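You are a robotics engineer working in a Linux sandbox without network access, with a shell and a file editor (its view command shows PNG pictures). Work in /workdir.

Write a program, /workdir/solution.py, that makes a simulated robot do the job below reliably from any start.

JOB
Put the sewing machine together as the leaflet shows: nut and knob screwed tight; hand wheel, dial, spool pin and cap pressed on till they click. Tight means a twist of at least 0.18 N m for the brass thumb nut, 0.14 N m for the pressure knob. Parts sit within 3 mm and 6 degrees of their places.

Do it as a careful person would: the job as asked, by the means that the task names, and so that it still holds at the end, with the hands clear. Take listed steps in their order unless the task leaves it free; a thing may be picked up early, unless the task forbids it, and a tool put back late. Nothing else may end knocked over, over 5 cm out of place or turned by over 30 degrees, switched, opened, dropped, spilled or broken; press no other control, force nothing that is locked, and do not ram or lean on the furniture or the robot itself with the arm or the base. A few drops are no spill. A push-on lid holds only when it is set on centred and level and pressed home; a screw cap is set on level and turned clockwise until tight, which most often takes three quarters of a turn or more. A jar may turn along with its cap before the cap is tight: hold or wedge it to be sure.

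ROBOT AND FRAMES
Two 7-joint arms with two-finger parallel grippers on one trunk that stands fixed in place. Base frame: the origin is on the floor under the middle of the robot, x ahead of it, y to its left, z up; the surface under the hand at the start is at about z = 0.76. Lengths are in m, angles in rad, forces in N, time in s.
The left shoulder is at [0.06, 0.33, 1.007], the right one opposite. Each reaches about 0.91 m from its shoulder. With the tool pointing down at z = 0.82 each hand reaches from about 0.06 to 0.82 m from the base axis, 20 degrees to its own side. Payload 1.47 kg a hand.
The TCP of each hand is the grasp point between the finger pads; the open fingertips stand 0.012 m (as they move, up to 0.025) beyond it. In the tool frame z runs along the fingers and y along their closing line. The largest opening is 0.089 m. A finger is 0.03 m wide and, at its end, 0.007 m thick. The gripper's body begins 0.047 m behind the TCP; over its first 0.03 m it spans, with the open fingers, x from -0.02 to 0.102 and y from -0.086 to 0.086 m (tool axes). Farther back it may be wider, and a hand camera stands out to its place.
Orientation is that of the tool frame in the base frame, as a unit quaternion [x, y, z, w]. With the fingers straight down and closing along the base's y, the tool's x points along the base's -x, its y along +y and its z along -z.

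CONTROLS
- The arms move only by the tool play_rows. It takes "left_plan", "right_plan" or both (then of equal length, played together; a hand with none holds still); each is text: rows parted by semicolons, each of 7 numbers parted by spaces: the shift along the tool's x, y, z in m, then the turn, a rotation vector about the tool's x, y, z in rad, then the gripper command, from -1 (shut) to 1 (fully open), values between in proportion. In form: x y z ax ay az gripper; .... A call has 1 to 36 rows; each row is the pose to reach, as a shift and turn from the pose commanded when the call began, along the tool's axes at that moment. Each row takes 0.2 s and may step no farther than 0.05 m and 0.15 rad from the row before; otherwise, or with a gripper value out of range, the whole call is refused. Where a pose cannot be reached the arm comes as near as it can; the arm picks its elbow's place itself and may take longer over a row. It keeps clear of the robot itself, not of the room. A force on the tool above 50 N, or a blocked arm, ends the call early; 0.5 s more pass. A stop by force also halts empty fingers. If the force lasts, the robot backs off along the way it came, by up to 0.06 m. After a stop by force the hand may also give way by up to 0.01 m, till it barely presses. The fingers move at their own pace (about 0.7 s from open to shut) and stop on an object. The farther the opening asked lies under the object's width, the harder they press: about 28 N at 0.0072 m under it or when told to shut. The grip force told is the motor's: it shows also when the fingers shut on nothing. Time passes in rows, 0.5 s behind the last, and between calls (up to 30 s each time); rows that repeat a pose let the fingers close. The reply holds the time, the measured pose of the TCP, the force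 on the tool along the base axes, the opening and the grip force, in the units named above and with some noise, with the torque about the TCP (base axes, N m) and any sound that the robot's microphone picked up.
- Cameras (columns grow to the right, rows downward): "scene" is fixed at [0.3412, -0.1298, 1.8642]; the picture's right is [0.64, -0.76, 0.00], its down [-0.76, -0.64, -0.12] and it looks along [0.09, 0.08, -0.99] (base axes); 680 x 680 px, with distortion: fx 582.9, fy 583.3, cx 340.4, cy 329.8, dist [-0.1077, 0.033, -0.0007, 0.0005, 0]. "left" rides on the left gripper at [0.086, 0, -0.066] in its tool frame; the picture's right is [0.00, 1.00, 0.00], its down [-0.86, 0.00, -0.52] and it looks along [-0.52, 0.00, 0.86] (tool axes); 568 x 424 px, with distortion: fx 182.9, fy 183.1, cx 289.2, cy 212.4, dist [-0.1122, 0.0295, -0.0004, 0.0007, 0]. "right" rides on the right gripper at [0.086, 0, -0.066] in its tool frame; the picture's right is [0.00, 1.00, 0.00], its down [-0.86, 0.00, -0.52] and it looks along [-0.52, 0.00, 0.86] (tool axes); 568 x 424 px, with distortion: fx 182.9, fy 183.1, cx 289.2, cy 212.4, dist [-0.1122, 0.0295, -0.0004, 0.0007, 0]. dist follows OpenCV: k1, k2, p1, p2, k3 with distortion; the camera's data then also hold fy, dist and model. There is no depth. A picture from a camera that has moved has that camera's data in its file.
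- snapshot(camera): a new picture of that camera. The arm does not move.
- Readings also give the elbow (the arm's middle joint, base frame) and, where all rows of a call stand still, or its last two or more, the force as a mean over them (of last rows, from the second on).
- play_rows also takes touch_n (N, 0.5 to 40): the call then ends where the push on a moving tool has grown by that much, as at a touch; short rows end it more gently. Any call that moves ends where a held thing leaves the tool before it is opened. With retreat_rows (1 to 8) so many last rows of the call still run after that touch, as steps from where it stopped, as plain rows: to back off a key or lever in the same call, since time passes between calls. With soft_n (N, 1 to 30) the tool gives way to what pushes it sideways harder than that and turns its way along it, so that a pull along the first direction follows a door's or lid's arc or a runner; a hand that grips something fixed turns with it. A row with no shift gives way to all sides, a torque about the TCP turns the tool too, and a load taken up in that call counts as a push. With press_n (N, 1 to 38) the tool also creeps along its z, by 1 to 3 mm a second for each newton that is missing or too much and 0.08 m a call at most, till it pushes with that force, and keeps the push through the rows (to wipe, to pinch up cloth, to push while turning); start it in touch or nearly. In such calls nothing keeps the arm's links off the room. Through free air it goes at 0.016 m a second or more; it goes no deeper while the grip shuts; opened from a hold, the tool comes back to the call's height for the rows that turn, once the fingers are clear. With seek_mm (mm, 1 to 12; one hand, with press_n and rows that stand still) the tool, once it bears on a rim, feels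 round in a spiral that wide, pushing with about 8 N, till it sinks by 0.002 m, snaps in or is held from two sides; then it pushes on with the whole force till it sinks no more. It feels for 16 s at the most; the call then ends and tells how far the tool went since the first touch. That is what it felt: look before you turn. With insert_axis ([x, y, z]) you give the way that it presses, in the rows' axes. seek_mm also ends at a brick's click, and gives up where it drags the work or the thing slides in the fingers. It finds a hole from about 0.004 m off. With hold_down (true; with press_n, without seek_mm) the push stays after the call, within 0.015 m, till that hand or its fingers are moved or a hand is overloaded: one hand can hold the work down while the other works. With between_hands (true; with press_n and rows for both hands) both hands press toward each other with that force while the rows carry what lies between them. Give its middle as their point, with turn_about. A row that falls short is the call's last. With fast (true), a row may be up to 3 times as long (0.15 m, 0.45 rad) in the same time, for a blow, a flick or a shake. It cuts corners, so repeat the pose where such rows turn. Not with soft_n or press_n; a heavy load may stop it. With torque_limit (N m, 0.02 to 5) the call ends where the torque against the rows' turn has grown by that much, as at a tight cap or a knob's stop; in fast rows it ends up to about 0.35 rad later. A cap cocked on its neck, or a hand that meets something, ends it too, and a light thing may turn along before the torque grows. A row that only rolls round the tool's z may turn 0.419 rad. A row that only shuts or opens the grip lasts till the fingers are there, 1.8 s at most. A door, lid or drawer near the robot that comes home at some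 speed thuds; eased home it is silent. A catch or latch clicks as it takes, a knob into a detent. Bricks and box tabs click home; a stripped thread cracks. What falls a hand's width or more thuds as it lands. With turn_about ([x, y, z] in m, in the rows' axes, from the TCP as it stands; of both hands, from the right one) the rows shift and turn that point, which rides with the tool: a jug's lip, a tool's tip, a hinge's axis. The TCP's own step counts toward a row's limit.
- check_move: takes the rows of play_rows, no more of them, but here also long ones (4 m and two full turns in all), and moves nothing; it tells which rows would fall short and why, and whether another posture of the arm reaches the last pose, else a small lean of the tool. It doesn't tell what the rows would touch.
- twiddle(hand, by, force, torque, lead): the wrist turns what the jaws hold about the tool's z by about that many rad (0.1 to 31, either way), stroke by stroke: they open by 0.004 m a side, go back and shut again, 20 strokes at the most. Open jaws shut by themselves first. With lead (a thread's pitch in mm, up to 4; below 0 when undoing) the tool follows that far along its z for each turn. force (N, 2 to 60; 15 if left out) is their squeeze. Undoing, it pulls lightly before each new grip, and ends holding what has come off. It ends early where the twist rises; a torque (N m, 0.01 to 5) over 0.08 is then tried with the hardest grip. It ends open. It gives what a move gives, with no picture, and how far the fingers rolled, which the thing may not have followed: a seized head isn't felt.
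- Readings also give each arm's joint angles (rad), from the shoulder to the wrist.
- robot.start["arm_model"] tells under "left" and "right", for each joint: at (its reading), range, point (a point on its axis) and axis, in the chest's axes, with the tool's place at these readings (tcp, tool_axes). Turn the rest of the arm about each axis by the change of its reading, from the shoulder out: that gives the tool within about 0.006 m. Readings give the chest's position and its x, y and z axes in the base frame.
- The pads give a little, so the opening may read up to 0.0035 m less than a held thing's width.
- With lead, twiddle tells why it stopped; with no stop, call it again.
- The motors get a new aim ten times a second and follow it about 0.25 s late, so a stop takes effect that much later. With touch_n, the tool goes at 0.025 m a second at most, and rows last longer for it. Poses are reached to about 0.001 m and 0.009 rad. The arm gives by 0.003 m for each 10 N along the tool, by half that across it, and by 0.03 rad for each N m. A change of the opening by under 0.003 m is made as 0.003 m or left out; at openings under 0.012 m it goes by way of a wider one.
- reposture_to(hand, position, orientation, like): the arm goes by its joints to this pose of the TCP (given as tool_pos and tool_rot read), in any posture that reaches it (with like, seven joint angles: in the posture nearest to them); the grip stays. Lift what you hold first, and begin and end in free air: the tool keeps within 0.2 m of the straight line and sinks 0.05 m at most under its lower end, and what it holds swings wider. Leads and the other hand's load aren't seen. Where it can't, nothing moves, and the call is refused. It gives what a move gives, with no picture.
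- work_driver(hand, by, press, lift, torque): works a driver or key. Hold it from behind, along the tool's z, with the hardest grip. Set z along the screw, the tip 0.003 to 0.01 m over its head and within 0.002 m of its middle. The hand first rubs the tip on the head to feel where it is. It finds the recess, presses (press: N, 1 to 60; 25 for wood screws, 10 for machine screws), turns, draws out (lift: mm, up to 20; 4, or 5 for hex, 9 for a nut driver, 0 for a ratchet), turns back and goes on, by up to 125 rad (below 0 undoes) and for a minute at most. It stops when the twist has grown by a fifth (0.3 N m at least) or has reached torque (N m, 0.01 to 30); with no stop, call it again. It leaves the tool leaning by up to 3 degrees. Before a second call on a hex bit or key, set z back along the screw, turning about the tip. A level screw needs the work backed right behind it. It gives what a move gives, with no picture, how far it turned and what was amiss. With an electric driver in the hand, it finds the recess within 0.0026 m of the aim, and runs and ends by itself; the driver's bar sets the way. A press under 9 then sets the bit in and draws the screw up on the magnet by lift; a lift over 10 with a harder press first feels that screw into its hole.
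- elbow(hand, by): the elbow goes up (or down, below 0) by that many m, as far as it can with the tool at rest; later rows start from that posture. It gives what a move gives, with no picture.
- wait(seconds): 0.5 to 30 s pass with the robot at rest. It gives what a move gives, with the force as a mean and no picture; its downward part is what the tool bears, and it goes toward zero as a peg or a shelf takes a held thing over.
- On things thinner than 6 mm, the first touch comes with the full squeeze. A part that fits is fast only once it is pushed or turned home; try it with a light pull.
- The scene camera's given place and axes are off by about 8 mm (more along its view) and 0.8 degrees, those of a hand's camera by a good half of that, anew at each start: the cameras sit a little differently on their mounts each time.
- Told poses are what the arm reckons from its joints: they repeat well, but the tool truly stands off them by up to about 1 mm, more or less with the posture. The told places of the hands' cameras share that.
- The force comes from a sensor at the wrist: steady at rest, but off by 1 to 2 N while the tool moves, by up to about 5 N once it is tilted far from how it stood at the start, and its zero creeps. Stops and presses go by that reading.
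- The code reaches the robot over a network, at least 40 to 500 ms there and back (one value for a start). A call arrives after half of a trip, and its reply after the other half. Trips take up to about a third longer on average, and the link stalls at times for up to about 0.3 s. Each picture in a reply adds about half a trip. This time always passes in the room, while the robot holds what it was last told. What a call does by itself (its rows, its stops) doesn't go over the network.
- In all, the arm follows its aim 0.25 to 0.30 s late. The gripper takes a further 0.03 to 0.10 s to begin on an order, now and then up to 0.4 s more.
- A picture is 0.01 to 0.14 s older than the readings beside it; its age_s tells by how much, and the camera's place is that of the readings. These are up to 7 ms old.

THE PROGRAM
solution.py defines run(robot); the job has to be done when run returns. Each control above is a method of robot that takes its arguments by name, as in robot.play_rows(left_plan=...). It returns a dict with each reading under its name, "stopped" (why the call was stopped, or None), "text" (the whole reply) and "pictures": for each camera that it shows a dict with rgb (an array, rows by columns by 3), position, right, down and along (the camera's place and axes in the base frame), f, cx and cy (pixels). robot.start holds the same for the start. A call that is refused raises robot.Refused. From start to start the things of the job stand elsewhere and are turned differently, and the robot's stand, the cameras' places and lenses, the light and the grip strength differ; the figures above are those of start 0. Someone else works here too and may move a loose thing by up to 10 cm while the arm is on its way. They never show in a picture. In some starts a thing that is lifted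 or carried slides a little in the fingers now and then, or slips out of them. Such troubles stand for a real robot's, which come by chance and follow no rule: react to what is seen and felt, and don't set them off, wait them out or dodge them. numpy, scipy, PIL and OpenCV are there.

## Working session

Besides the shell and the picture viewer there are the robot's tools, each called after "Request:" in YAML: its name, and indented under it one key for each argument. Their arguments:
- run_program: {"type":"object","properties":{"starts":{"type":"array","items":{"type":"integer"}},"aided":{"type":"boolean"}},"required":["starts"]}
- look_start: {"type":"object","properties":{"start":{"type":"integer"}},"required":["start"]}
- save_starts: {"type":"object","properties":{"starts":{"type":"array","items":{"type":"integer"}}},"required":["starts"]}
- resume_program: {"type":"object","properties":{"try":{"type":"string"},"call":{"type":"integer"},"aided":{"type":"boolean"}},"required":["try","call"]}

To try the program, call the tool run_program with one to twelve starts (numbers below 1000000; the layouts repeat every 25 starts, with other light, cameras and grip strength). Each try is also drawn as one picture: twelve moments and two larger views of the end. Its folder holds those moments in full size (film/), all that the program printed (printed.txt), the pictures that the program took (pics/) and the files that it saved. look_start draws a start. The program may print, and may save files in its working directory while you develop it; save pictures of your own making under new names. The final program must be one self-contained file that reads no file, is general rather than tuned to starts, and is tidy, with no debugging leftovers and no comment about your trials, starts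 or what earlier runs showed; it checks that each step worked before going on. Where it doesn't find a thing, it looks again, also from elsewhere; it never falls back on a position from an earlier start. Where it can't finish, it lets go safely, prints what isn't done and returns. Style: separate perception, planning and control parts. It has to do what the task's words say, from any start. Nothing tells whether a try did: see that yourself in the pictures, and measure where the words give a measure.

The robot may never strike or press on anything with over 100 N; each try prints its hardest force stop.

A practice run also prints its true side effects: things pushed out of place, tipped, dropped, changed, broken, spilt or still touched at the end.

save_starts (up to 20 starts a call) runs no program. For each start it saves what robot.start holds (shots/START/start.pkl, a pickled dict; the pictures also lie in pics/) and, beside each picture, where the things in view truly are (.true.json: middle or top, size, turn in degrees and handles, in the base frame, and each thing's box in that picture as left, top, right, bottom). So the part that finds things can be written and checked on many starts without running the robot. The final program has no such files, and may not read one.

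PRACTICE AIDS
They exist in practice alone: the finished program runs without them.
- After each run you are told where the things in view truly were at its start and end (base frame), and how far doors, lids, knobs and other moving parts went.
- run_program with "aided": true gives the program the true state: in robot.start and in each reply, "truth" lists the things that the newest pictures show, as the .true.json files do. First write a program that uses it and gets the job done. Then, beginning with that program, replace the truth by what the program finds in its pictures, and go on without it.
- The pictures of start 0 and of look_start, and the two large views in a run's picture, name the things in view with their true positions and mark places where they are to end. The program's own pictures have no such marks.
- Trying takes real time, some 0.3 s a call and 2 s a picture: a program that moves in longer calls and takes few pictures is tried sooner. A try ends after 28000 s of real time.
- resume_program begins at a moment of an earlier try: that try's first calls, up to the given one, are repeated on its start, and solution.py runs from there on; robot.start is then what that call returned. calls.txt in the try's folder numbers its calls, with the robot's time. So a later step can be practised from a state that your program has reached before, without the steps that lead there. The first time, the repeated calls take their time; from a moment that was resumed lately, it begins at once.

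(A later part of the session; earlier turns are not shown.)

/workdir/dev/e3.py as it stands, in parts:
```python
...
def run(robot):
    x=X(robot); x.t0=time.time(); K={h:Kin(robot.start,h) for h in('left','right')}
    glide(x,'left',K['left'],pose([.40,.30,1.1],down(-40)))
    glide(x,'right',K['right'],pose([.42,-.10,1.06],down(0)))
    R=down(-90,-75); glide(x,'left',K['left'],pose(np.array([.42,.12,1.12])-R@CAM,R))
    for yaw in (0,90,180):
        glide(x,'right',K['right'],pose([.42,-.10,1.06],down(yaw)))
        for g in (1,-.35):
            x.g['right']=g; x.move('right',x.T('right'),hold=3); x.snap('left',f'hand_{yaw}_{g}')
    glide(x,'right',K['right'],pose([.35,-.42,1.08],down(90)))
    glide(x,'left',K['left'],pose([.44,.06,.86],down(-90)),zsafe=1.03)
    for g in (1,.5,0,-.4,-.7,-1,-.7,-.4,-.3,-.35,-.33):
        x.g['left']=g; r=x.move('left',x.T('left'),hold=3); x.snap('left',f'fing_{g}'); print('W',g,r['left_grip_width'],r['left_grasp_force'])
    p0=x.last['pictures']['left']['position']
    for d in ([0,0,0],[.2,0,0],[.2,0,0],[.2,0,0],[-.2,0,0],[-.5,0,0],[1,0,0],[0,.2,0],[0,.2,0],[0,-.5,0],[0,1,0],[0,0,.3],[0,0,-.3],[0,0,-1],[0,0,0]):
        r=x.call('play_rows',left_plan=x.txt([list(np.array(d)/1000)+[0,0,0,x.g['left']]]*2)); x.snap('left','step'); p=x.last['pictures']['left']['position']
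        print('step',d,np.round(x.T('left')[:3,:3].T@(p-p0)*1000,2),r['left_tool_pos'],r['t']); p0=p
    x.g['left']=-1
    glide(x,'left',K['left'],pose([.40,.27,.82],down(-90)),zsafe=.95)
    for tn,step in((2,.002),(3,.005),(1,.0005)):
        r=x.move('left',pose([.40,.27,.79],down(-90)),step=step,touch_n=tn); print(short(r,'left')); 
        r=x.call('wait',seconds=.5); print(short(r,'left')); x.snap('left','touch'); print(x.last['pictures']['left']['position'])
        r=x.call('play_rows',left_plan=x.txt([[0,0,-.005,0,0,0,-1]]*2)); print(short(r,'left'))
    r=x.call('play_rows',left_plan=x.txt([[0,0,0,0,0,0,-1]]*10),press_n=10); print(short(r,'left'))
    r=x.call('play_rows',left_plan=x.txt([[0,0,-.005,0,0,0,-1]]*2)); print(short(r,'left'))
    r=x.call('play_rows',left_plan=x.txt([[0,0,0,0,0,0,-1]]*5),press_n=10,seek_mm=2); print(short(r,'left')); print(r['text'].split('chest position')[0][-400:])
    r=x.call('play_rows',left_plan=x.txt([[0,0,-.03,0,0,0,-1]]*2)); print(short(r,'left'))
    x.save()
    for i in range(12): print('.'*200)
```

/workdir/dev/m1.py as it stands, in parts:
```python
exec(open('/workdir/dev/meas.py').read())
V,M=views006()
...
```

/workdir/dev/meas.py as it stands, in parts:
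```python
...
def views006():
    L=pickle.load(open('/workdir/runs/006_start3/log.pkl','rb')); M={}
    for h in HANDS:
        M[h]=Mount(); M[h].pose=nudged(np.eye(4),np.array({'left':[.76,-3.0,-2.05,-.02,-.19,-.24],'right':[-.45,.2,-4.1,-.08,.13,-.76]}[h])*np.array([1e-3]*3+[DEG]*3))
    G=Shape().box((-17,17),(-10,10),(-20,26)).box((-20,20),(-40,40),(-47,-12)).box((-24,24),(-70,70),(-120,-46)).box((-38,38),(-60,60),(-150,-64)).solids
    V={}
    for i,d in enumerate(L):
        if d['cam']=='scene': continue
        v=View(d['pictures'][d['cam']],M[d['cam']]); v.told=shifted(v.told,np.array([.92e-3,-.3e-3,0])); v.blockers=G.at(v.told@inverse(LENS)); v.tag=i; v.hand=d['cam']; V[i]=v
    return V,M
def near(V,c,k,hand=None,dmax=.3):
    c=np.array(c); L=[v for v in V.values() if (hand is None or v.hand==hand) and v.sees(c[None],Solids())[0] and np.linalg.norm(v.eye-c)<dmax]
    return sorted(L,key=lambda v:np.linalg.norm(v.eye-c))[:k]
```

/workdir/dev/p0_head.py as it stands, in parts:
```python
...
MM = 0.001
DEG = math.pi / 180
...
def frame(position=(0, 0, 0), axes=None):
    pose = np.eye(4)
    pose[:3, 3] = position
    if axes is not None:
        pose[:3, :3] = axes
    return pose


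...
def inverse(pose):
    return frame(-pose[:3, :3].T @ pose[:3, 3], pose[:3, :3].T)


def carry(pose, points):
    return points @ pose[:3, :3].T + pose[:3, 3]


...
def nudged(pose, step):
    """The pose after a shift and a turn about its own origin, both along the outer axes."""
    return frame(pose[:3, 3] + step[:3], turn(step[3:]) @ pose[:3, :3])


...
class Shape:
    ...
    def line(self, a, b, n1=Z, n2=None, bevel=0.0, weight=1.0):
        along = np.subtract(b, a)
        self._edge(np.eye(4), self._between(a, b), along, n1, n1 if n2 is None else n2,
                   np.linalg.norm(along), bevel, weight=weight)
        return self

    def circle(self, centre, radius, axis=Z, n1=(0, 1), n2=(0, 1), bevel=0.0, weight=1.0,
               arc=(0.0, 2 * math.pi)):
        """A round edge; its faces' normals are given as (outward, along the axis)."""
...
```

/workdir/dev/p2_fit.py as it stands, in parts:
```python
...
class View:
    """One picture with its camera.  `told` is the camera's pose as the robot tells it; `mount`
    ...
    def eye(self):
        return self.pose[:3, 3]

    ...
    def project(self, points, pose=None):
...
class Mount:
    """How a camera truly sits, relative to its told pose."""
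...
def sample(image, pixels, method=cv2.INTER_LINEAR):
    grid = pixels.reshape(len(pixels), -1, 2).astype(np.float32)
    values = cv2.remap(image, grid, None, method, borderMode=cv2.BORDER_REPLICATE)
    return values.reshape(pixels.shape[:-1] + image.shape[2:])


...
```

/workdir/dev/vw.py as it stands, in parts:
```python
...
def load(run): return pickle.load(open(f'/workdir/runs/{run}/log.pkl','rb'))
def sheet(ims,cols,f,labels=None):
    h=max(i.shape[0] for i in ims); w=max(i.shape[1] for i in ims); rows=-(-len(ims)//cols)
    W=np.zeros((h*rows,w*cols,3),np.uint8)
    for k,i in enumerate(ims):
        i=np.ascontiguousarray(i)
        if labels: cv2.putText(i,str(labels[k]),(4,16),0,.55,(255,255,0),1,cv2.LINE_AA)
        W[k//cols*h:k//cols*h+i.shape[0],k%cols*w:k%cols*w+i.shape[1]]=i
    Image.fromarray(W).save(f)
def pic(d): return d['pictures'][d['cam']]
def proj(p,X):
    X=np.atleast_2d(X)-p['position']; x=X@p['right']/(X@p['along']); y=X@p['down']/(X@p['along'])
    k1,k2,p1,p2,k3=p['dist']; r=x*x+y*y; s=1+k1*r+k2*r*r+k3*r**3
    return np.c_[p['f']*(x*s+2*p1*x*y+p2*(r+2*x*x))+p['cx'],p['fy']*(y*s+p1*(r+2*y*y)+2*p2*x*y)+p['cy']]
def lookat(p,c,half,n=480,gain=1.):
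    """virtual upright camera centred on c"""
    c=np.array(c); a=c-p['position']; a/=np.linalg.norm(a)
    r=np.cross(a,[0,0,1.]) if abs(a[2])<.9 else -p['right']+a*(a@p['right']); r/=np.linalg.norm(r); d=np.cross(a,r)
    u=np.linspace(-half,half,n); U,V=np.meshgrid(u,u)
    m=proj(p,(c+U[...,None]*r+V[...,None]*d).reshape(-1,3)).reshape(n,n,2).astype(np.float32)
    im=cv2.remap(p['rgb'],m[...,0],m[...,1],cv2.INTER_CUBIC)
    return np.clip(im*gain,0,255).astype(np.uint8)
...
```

View /tmp/a.png

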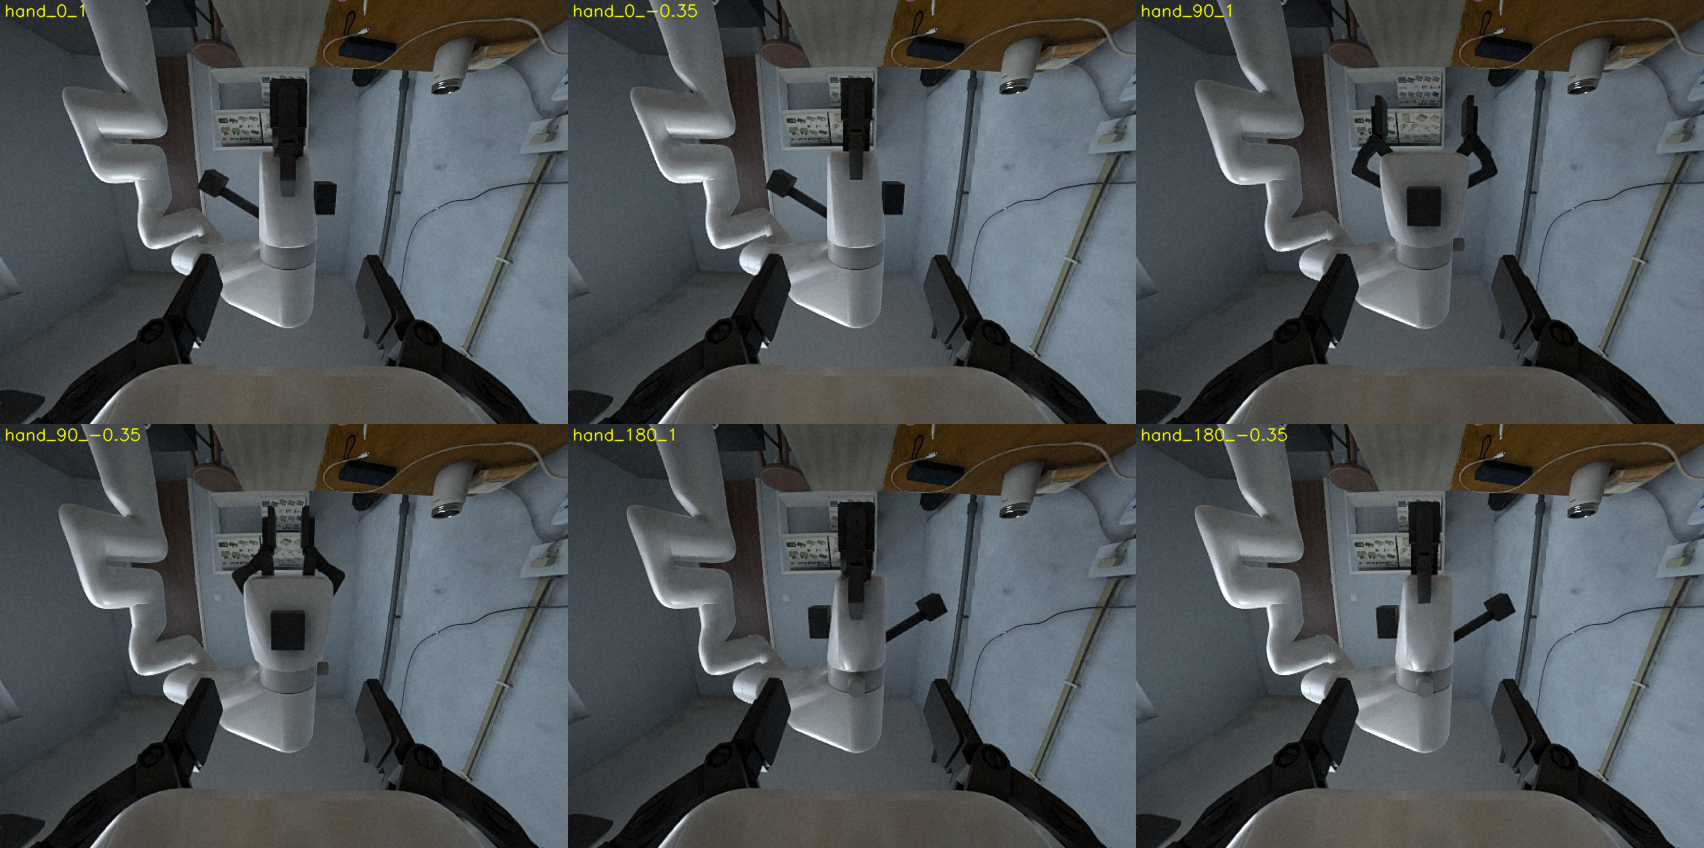

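View /tmp/b.png

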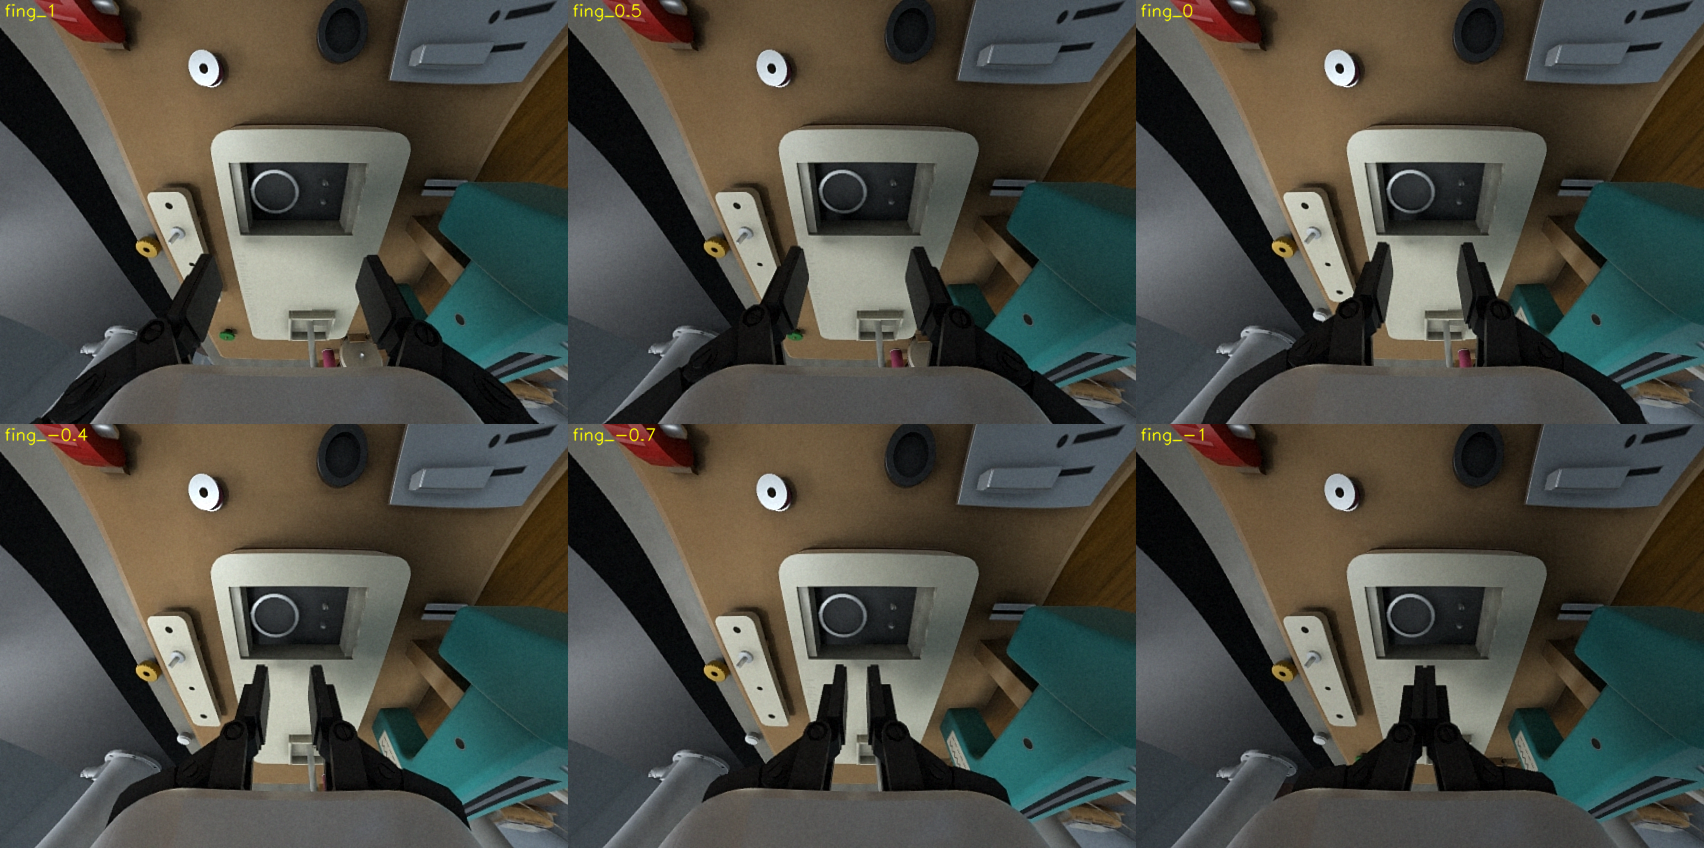

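```bash
cd /workdir/dev; cat > /tmp/g1.py <<'E'
exec(open('/workdir/dev/meas.py').read())
from vw import *
L=load('007_start3')
M=Mount(); M.pose=nudged(np.eye(4),np.array([.76,-3.0,-2.05,-.02,-.19,-.24])*np.array([1e-3]*3+[DEG]*3))
ims=[]
for i,ax,off in((1,0,-.02),(2,1,.012),(3,1,.012)):
    d=L[i]; v=View(d['pictures']['left'],M); T=frame(d['right_tool_pos'],Rotation.from_quat(d['right_tool_rot']).as_matrix())
    e=carry(inverse(T),v.eye); print(e)
    s=2.6; U,W=np.meshgrid(np.arange(-115,115,1/s),np.arange(-220,40,1/s)); P=np.zeros(U.shape+(3,)); P[...,ax]=U*MM; P[...,2]=W*MM; P[...,1-ax]=abs(off)*np.sign(e[1-ax])*(0 if ax==0 else 1)
    im=np.clip((sample(v.rgb,v.project(carry(T,P)),cv2.INTER_CUBIC)/255.)**.6*330,0,255).astype(np.uint8).copy()
    for u in range(-100,101,20): cv2.line(im,(int((u+115)*s),0),(int((u+115)*s),im.shape[0]),(255,0,0) if u==0 else (0,160,0),1); cv2.putText(im,str(u),(int((u+115)*s),30),0,.4,(255,255,0))
    for w in range(-200,41,20): cv2.line(im,(0,int((w+220)*s)),(im.shape[1],int((w+220)*s)),(255,0,0) if w==0 else (0,160,0),1); cv2.putText(im,str(w),(2,int((w+220)*s)),0,.4,(255,255,0))
    ims.append(im)
sheet(ims,3,'/tmp/a.png')
E
python /tmp/g1.py
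```

```text
[ 0.    0.22 -0.06]
[-0.22 -0.   -0.06]
[-0.22 -0.   -0.06]
```

View /tmp/a.png

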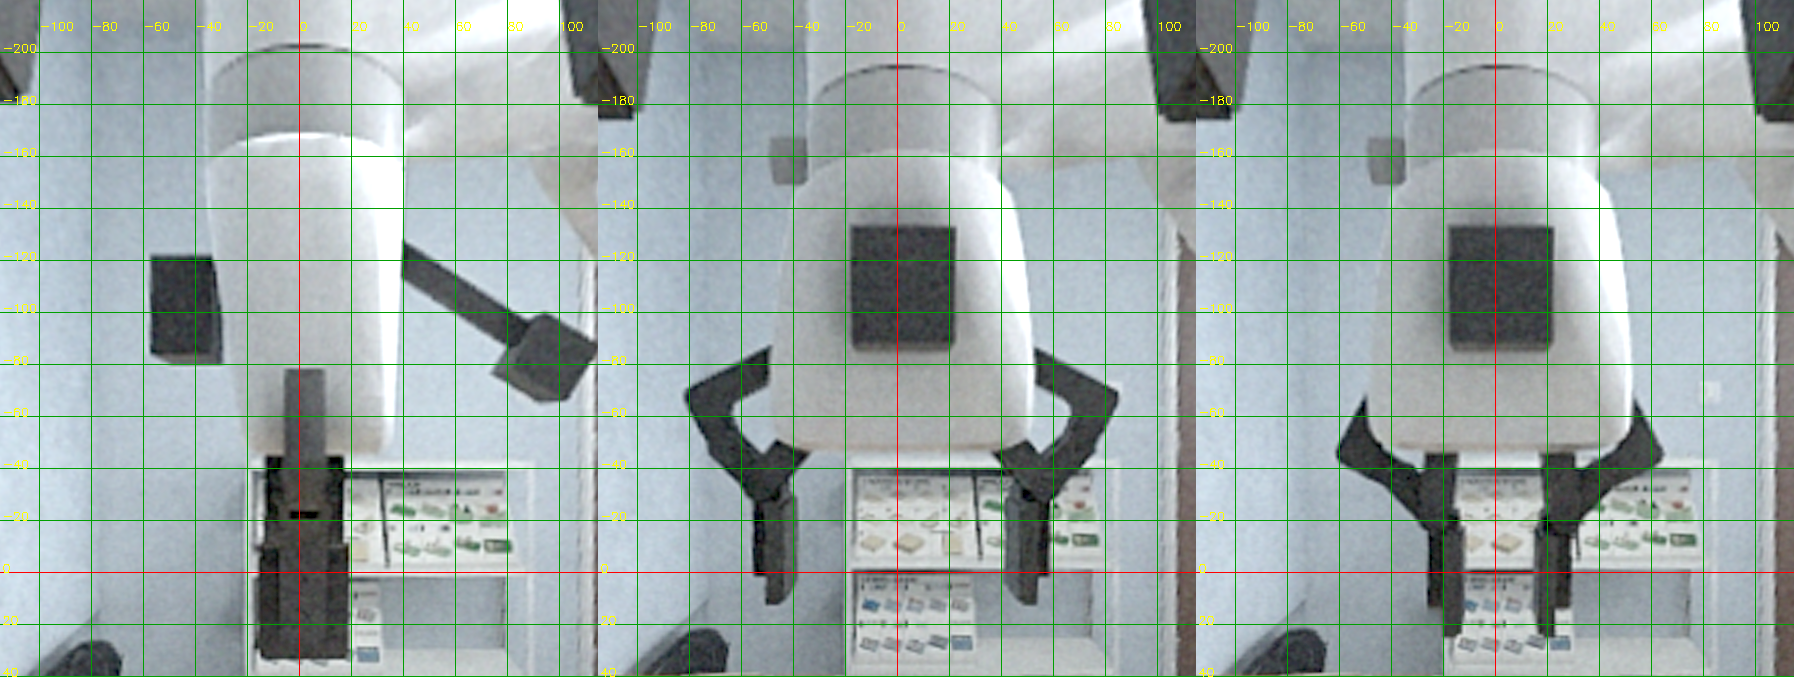

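```bash
cd /workdir/dev; cat > /tmp/g2.py <<'E'
exec(open('/workdir/dev/meas.py').read())
from vw import *
L=load('007_start3')
M=Mount(); M.pose=nudged(np.eye(4),np.array([.76,-3.0,-2.05,-.02,-.19,-.24])*np.array([1e-3]*3+[DEG]*3))
ims=[]
for i in(6,9,11):
    d=L[i]; v=View(d['pictures']['left'],M); T=v.told@inverse(LENS)
    s=7; c=d['left_grip_width']*500 if i==6 else 0
    U,W=np.meshgrid(np.arange(c-35,c+35,1/s),np.arange(-35,35,1/s)); P=np.zeros(U.shape+(3,)); P[...,1]=U*MM; P[...,2]=W*MM; P[...,0]=.015
    im=np.clip((sample(v.rgb,v.project(carry(T,P)),cv2.INTER_CUBIC)/255.)**.5*300,0,255).astype(np.uint8).copy()
    for u in range(-30,31,10): cv2.line(im,(int((u+35)*s),0),(int((u+35)*s),im.shape[0]),(255,0,0) if u==0 else (0,160,0),1); cv2.putText(im,str(u),(int((u+35)*s),30),0,.4,(255,255,0))
    for w in range(-30,31,10): cv2.line(im,(0,int((w+35)*s)),(im.shape[1],int((w+35)*s)),(255,0,0) if w==0 else (0,160,0),1); cv2.putText(im,str(w),(2,int((w+35)*s)),0,.4,(255,255,0))
    ims.append(im); print(d['left_grip_width'])
V,MM_=views006(); L6=load('006_start3')
for c,h in(([.32,.2,.78],.035),([.566,-.222,.79],.06),([.33,-.2,.778],.03)):
    for v in near(V,c,1): ims.append(lookat(pic(L6[v.tag]),c,h,490,1.5))
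sheet(ims,3,'/tmp/a.png')
E
python /tmp/g2.py; python - <<'E'
import json
d=json.load(open('/workdir/shots/14/pics/000_scene.true.json')); 
print(str(d)[:2500])
E
```

```text
0.0888
0.0268
0.0
{'time_s': 0.0, 'things': [{'name': 'feed dog', 'centre': [0.635, 0.46, 0.77], 'size': [0.028, 0.02, 0.015], 'yaw': -178.0, 'tilt': 90, 'foot_top_z': [0.76, 0.78], 'box': [187, 489, 209, 509]}, {'name': 'bobbin case', 'centre': [0.704, 0.504, 0.765], 'size': [0.032, 0.032, 0.009], 'yaw': -158.0, 'tilt': 1, 'foot_top_z': [0.76, 0.769], 'box': [131, 497, 154, 518]}, {'name': 'pink bobbin', 'centre': [0.378, 0.281, 0.771], 'size': [0.02, 0.019, 0.012], 'yaw': 159.0, 'tilt': 38, 'foot_top_z': [0.758, 0.783], 'box': [395, 459, 411, 474]}, {'name': 'pink bobbin', 'centre': [0.374, 0.415, 0.766], 'size': [0.02, 0.019, 0.012], 'yaw': 10.0, 'tilt': 0, 'foot_top_z': [0.76, 0.772], 'box': [365, 530, 380, 546]}, {'name': 'needle plate', 'centre': [0.753, 0.365, 0.774], 'size': [0.059, 0.092, 0.017], 'yaw': 21.0, 'tilt': 7, 'foot_top_z': [0.76, 0.788], 'box': [140, 408, 188, 454]}, {'name': 'machine arm', 'centre': [0.689, 0.099, 0.834], 'size': [0.216, 0.059, 0.131], 'yaw': -90.0, 'tilt': 0, 'foot_top_z': [0.769, 0.9], 'box': [226, 248, 312, 371]}, {'name': 'top cover', 'centre': [0.434, 0.048, 0.79], 'size': [0.164, 0.038, 0.027], 'yaw': -78.0, 'tilt': 5, 'foot_top_z': [0.769, 0.812], 'box': [402, 321, 436, 387]}, {'name': 'needle bar', 'centre': [0.665, 0.38, 0.836], 'size': [0.014, 0.014, 0.125], 'yaw': -90.0, 'tilt': 0, 'foot_top_z': [0.773, 0.898], 'box': [192, 396, 203, 410]}, {'name': 'felt pad', 'centre': [0.43, -0.1, 0.779], 'size': [0.028, 0.027, 0.004], 'yaw': -90.0, 'tilt': 0, 'foot_top_z': [0.777, 0.781], 'box': [441, 296, 456, 307]}, {'name': 'pink cotton reel', 'centre': [0.526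, -0.27, 0.772], 'size': [0.025, 0.024, 0.04], 'yaw': -176.0, 'tilt': 90, 'foot_top_z': [0.755, 0.789]}, {'name': 'brass thumb nut', 'centre': [0.548, -0.084, 0.776], 'size': [0.027, 0.026, 0.014], 'yaw': 152.0, 'tilt': 0, 'foot_top_z': [0.769, 0.783], 'box': [378, 284, 394, 297]}, {'name': 'pressure knob', 'centre': [0.547, 0.313, 0.777], 'size': [0.025, 0.024, 0.017], 'yaw': 77.0, 'tilt': 0, 'foot_top_z': [0.769, 0.786], 'box': [285, 436, 303, 454]}, {'name': 'hand wheel', 'centre': [0.666, -0.118, 0.805], 'size': [0.072, 0.072, 0.031], 'yaw': -180.0, 'tilt': 90, 'foot_top_z': [0.768, 0.842], 'box': [318, 234, 355, 269]}, {'name': 'tension dial', 'centre': [0.425, 0.3, 0.783], 'size': [0.028, 0.028, 0.03], 'yaw': -90.0, 'tilt': 90, 'foot_top_z': [0.769, 0.797], 'box': [360, 451, 382, 472]}, {'name': 'spool pin', 'centre': [0.665, -0.185, 0.805], 'size': [0.016, 0.016, 0.065], 'y
```

View /tmp/a.png

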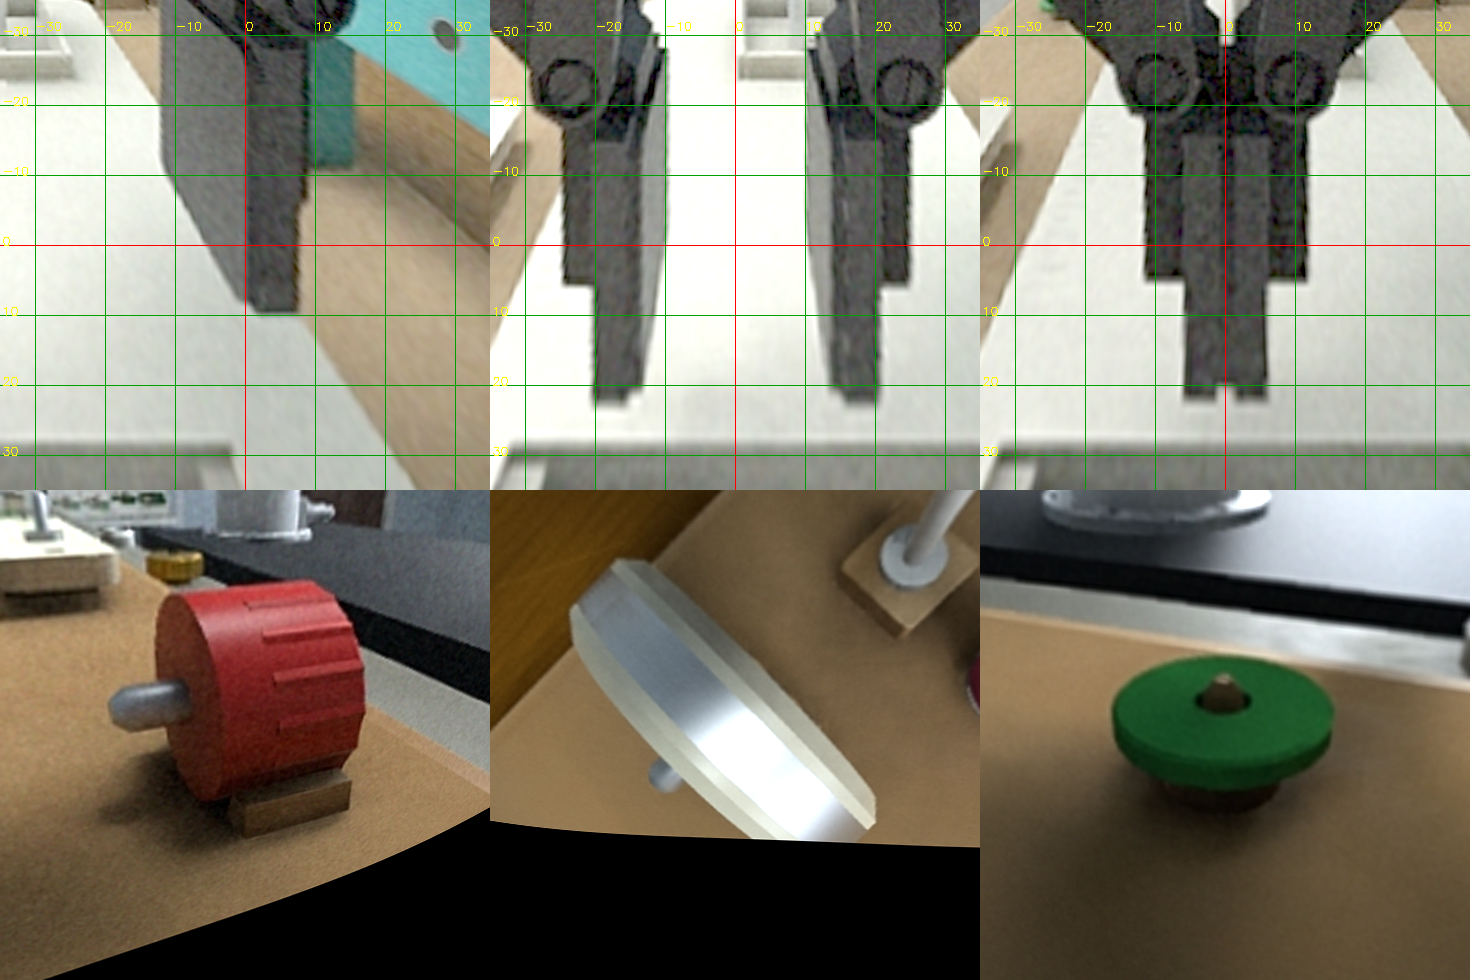

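```bash
cd /workdir; python - <<'E'
import json,glob
d=json.load(open('/workdir/shots/0/pics/000_scene.true.json')); 
print(d.keys())
for t in d['things']: print({k:v for k,v in t.items() if k!='box'})
import numpy as np
print([ [t['foot_top_z'] for t in json.load(open(f'/workdir/shots/{s}/pics/000_scene.true.json'))['things'] if t['name']=='machine arm'] for s in range(25)])
E
ls runs/007_start3; head -5 runs/007_start3/calls.txt | cut -c1-200
```

```text
dict_keys(['time_s', 'things'])
{'name': 'feed dog', 'centre': [0.276, 0.234, 0.773], 'size': [0.028, 0.02, 0.015], 'yaw': -146.0, 'tilt': 22, 'foot_top_z': [0.76, 0.787]}
{'name': 'bobbin case', 'centre': [0.615, 0.299, 0.77], 'size': [0.032, 0.032, 0.009], 'yaw': -33.0, 'tilt': 23, 'foot_top_z': [0.757, 0.783]}
{'name': 'pink bobbin', 'centre': [0.262, 0.17, 0.766], 'size': [0.02, 0.019, 0.012], 'yaw': 49.0, 'tilt': 0, 'foot_top_z': [0.76, 0.772]}
{'name': 'pink bobbin', 'centre': [0.303, 0.09, 0.775], 'size': [0.02, 0.019, 0.012], 'yaw': 74.0, 'tilt': 0, 'foot_top_z': [0.769, 0.781]}
{'name': 'needle plate', 'centre': [0.555, 0.145, 0.785], 'size': [0.059, 0.092, 0.017], 'yaw': -90.0, 'tilt': 0, 'foot_top_z': [0.777, 0.794]}
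{'name': 'machine arm', 'centre': [0.588, -0.051, 0.834], 'size': [0.216, 0.059, 0.131], 'yaw': -90.0, 'tilt': 0, 'foot_top_z': [0.769, 0.9]}
{'name': 'top cover', 'centre': [0.28, -0.051, 0.781], 'size': [0.164, 0.038, 0.027], 'yaw': 85.0, 'tilt': 19, 'foot_top_z': [0.76, 0.803]}
{'name': 'needle bar', 'centre': [0.565, 0.23, 0.836], 'size': [0.014, 0.014, 0.125], 'yaw': -90.0, 'tilt': 0, 'foot_top_z': [0.773, 0.898]}
{'name': 'felt pad', 'centre': [0.33, -0.25, 0.779], 'size': [0.028, 0.027, 0.004], 'yaw': -90.0, 'tilt': 0, 'foot_top_z': [0.777, 0.781]}
{'name': 'pink cotton reel', 'centre': [0.489, -0.362, 0.789], 'size': [0.025, 0.024, 0.04], 'yaw': -170.0, 'tilt': 0, 'foot_top_z': [0.769, 0.809]}
{'name': 'brass thumb nut', 'centre': [0.485, -0.22, 0.776], 'size': [0.027, 0.026, 0.014], 'yaw': -109.0, 'tilt': 0, 'foot_top_z': [0.769, 0.783]}
{'name': 'pressure knob', 'centre': [0.538, 0.268, 0.777], 'size': [0.025, 0.024, 0.017], 'yaw': -36.0, 'tilt': 0, 'foot_top_z': [0.769, 0.786]}
{'name': 'hand wheel', 'centre': [0.566, -0.268, 0.805], 'size': [0.072, 0.072, 0.031], 'yaw': -180.0, 'tilt': 90, 'foot_top_z': [0.768, 0.842]}
{'name': 'tension dial', 'centre': [0.325, 0.15, 0.783], 'size': [0.028, 0.028, 0.03], 'yaw': -90.0, 'tilt': 90, 'foot_top_z': [0.769, 0.797]}
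{'name': 'spool pin', 'centre': [0.565, -0.335, 0.805], 'size': [0.016, 0.016, 0.065], 'yaw': -90.0, 'tilt': 0, 'foot_top_z': [0.773, 0.838]}
{'name': 'spool cap', 'centre': [0.393, -0.25, 0.775], 'size': [0.024, 0.024, 0.012], 'yaw': -90.0, 'tilt': 0, 'foot_top_z': [0.769, 0.781]}
[[[0.769, 0.9]], [[0.769, 0.9]], [[0.769, 0.9]], [[0.769, 0.9]], [[0.769, 0.9]], [[0.769, 0.9]], [[0.769, 0.9]], [[0.769, 0.9]], [[0.769, 0.9]], [[0.769, 0.9]], [[0.769, 0.9]], [[0.769, 0.9]], [[0.769, 0.9]], [[0.769, 0.9]], [[0.769, 0.9]], [[0.769, 0.9]], [[0.769, 0.9]], [[0.769, 0.9]], [[0.769, 0.9]], [[0.769, 0.9]], [[0.769, 0.9]], [[0.769, 0.9]], [[0.769, 0.9]], [[0.769, 0.9]], [[0.769, 0.9]]]
calls.txt
film
film.png
log.pkl
pics
printed.txt
solution.py
1 6.4 s play_rows
2 12.6 s play_rows
3 15.2 s play_rows
4 17.2 s play_rows
5 21.8 s play_rows
```

View /workdir/start0/pics/000_scene.png

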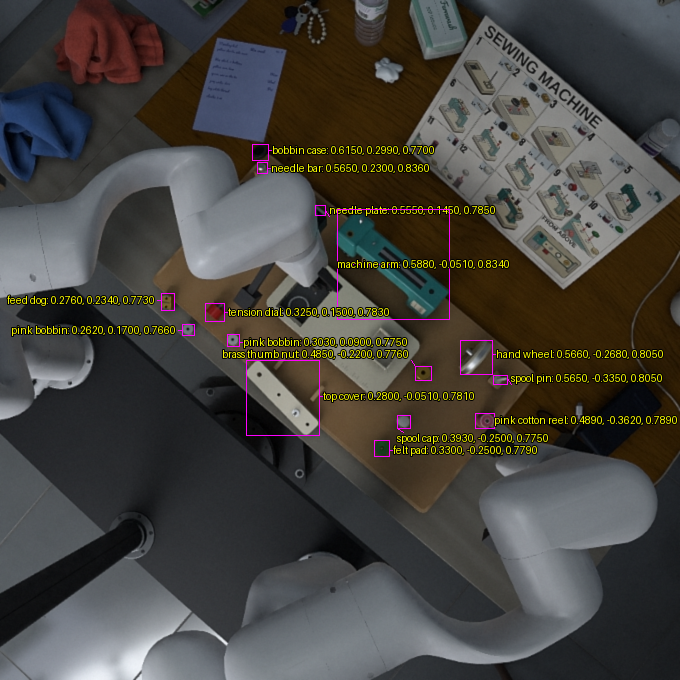

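```bash
cd /workdir
cd dev; python - <<'E'
import pickle,numpy as np
s=pickle.load(open('/workdir/shots/3/start.pkl','rb'))
np.set_printoptions(precision=3,suppress=True)
m=s['arm_model']['left']
for k in m: print(k,np.array(m[k]).round(3).tolist())
print([k for k in s])
for i in range(0,25,3):
    s=pickle.load(open(f'/workdir/shots/{i}/start.pkl','rb')); print(s['left_tool_pos'],s['right_tool_pos'],s['left_tool_rot'],s['chest position'],np.round(s['pictures']['scene']['position'],2))
E
cat > /tmp/g3.py <<'E'
from vw import *
ims=[]
for s,c,cam in((0,[.33,-.05,.775],'left'),(1,[.555,.195,.775],'left'),(14,[.43,.1,.775],'left')):
    import json
    st=pickle.load(open(f'/workdir/shots/{s}/start.pkl','rb'))
    T=[t for t in json.load(open(f'/workdir/shots/{s}/pics/000_scene.true.json'))['things'] if t['name']=='machine arm'][0]['centre']
    k=np.array([T[0]-.133,T[1]+.001,0]); c=k+([.1,.195,0] if s==1 else [-.125,0,0])
    p=st['pictures']['scene' if s==1 else cam]
    U,V=np.meshgrid(np.linspace(.1,-.1,500),np.linspace(.1,-.1,500))
    m=proj(p,np.c_[c[0]+V.ravel(),c[1]+U.ravel(),np.full(U.size,.777)]).reshape(500,500,2).astype(np.float32)
    im=np.clip(cv2.remap(p['rgb'],m[...,0],m[...,1],cv2.INTER_CUBIC)*1.8,0,255).astype(np.uint8)
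    for u in range(0,500,50): cv2.line(im,(u,0),(u,8),(0,255,0)); cv2.line(im,(0,u),(8,u),(0,255,0))
    cv2.circle(im,(250,250),3,(255,0,0)); ims.append(im)
sheet(ims,3,'/tmp/a.png')
E
PYTHONPATH=. python /tmp/g3.py
```

```text
at [1.102, -0.4, -0.406, 1.935, -0.155, 1.577, -2.418]
range [[-3.054, 3.054], [-2.025, 2.059], [-3.054, 3.054], [-0.052, 3.159], [-3.054, 3.054], [-1.658, 3.107], [-3.054, 3.054]]
point [[0.06, 0.33, 0.0], [0.06, 0.33, 0.0], [0.008, 0.432, 0.27], [0.047, 0.401, 0.289], [0.311, 0.184, 0.367], [0.311, 0.184, 0.367], [0.368, 0.134, 0.27]]
axis [[0.0, 0.0, -1.0], [0.892, 0.452, 0.0], [0.176, -0.347, -0.921], [0.655, 0.74, -0.154], [-0.75, 0.662, -0.006], [0.662, 0.75, 0.001], [-0.0, -0.001, 1.0]]Traceback (most recent call last):
  File "<stdin>", line 5, in <module>
numpy._core._exceptions._UFuncOutputCastingError: Cannot cast ufunc 'multiply' output from dtype('float64') to dtype('bool') with casting rule 'same_kind'
Traceback (most recent call last):
  File "/tmp/g3.py", line 1, in <module>
    from vw import *
  File "/workdir/dev/vw.py", line 1, in <module>
    import pickle, numpy as np, cv2
ModuleNotFoundError: No module named 'cv2'
```

View /tmp/a.png

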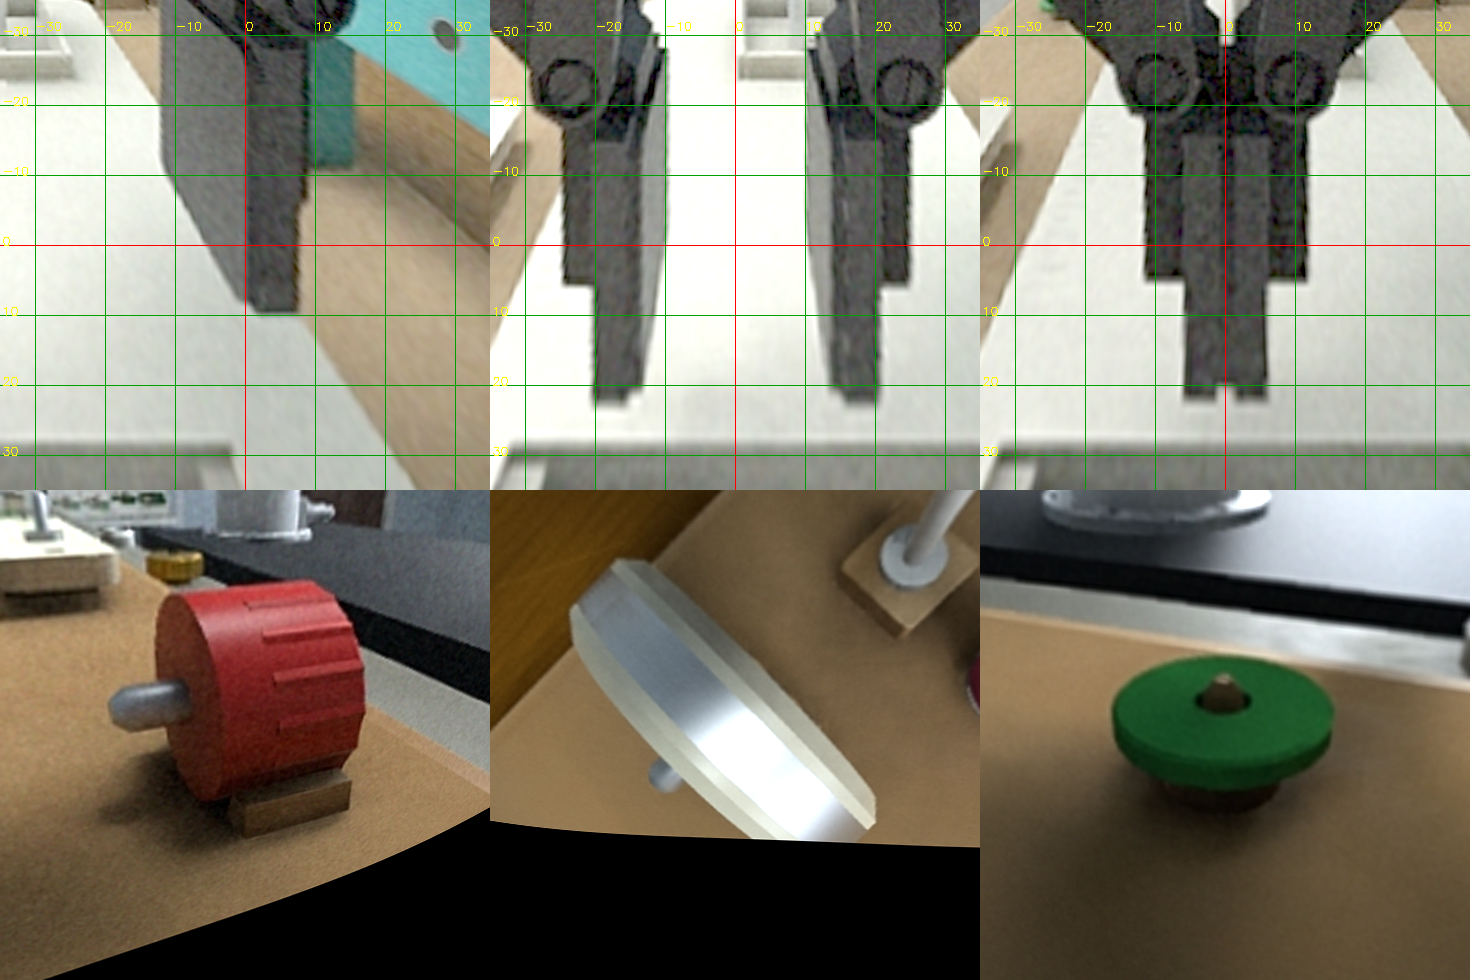

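```bash
cd /workdir/dev; sed -i '1i import sys; sys.path.insert(0,"/workdir/dev")' /tmp/g3.py; python /tmp/g3.py; python - <<'E'
import pickle,numpy as np
for i in range(0,25,3):
    s=pickle.load(open(f'/workdir/shots/{i}/start.pkl','rb')); print(s['left_tool_pos'],s['right_tool_pos'],s['left_tool_rot'],s['chest position'],np.round(s['pictures']['scene']['position'],2))
print(s['arm_model']['right']['axis'][0],s['arm_model']['right']['range'], [k for k in s])
E
```

```text
[0.4603, 0.0504, 1.0] [0.4319, -0.3817, 1.0718] [0.0, 1.0, 0.0, 0.0] [0.0, 0.0001, 1.0071] [ 0.34 -0.13  1.86]
[0.3684, 0.1339, 1.1275] [0.3716, -0.1237, 1.107] [0.0, 1.0, 0.001, 0.0] [-0.0, 0.0001, 1.007] [0.38 0.07 1.83]
[0.3826, 0.0839, 1.1292] [0.353, -0.1701, 1.1016] [0.0, 1.0, 0.0, 0.0] [0.0, -0.0001, 1.0069] [0.47 0.16 1.8 ]
[0.398, 0.2361, 1.0983] [0.4469, -0.12, 1.0525] [0.0, 1.0, 0.0, 0.001] [-0.0, -0.0001, 1.0071] [0.48 0.31 1.79]
[0.3765, 0.1059, 1.1065] [0.4461, -0.2386, 1.0752] [0.001, 1.0, 0.0, 0.002] [0.0001, -0.0002, 1.0068] [0.47 0.16 1.87]
[0.4212, 0.1914, 1.0441] [0.361, -0.1518, 1.1139] [0.0, 1.0, 0.001, 0.0] [-0.0003, -0.0001, 1.0071] [0.23 0.54 2.09]
[0.4316, 0.1674, 1.0342] [0.4481, -0.115, 1.0577] [0.001, 1.0, 0.0, 0.0] [0.0, 0.0, 1.0072] [0.21 0.79 1.4 ]
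[0.3495, 0.1762, 1.1064] [0.4518, -0.1022, 1.0388] [0.001, 1.0, 0.0, 0.0] [0.0001, -0.0001, 1.007] [0.15 0.26 2.17]
[0.3761, 0.1096, 1.1298] [0.4236, -0.1864, 1.0301] [0.0, 1.0, 0.0, 0.0] [-0.0001, 0.0001, 1.0071] [0.1  0.33 2.16]
[0.0, 0.0, 1.0] [[-3.05433, 3.05433], [-2.02458, 2.05949], [-3.05433, 3.05433], [-0.05236, 3.15905], [-3.05433, 3.05433], [-1.65806, 3.10669], [-3.05433, 3.05433]] ['stopped', 'text', 't', 'left_tool_pos', 'left_tool_rot', 'left_force', 'left_torque', 'left_grip_width', 'left_grasp_force', 'left_joint angles', 'left_elbow', 'right_tool_pos', 'right_tool_rot', 'right_force', 'right_torque', 'right_grip_width', 'right_grasp_force', 'right_joint angles', 'right_elbow', 'chest position', 'chest axes', 'pictures', 'arm_model']
```

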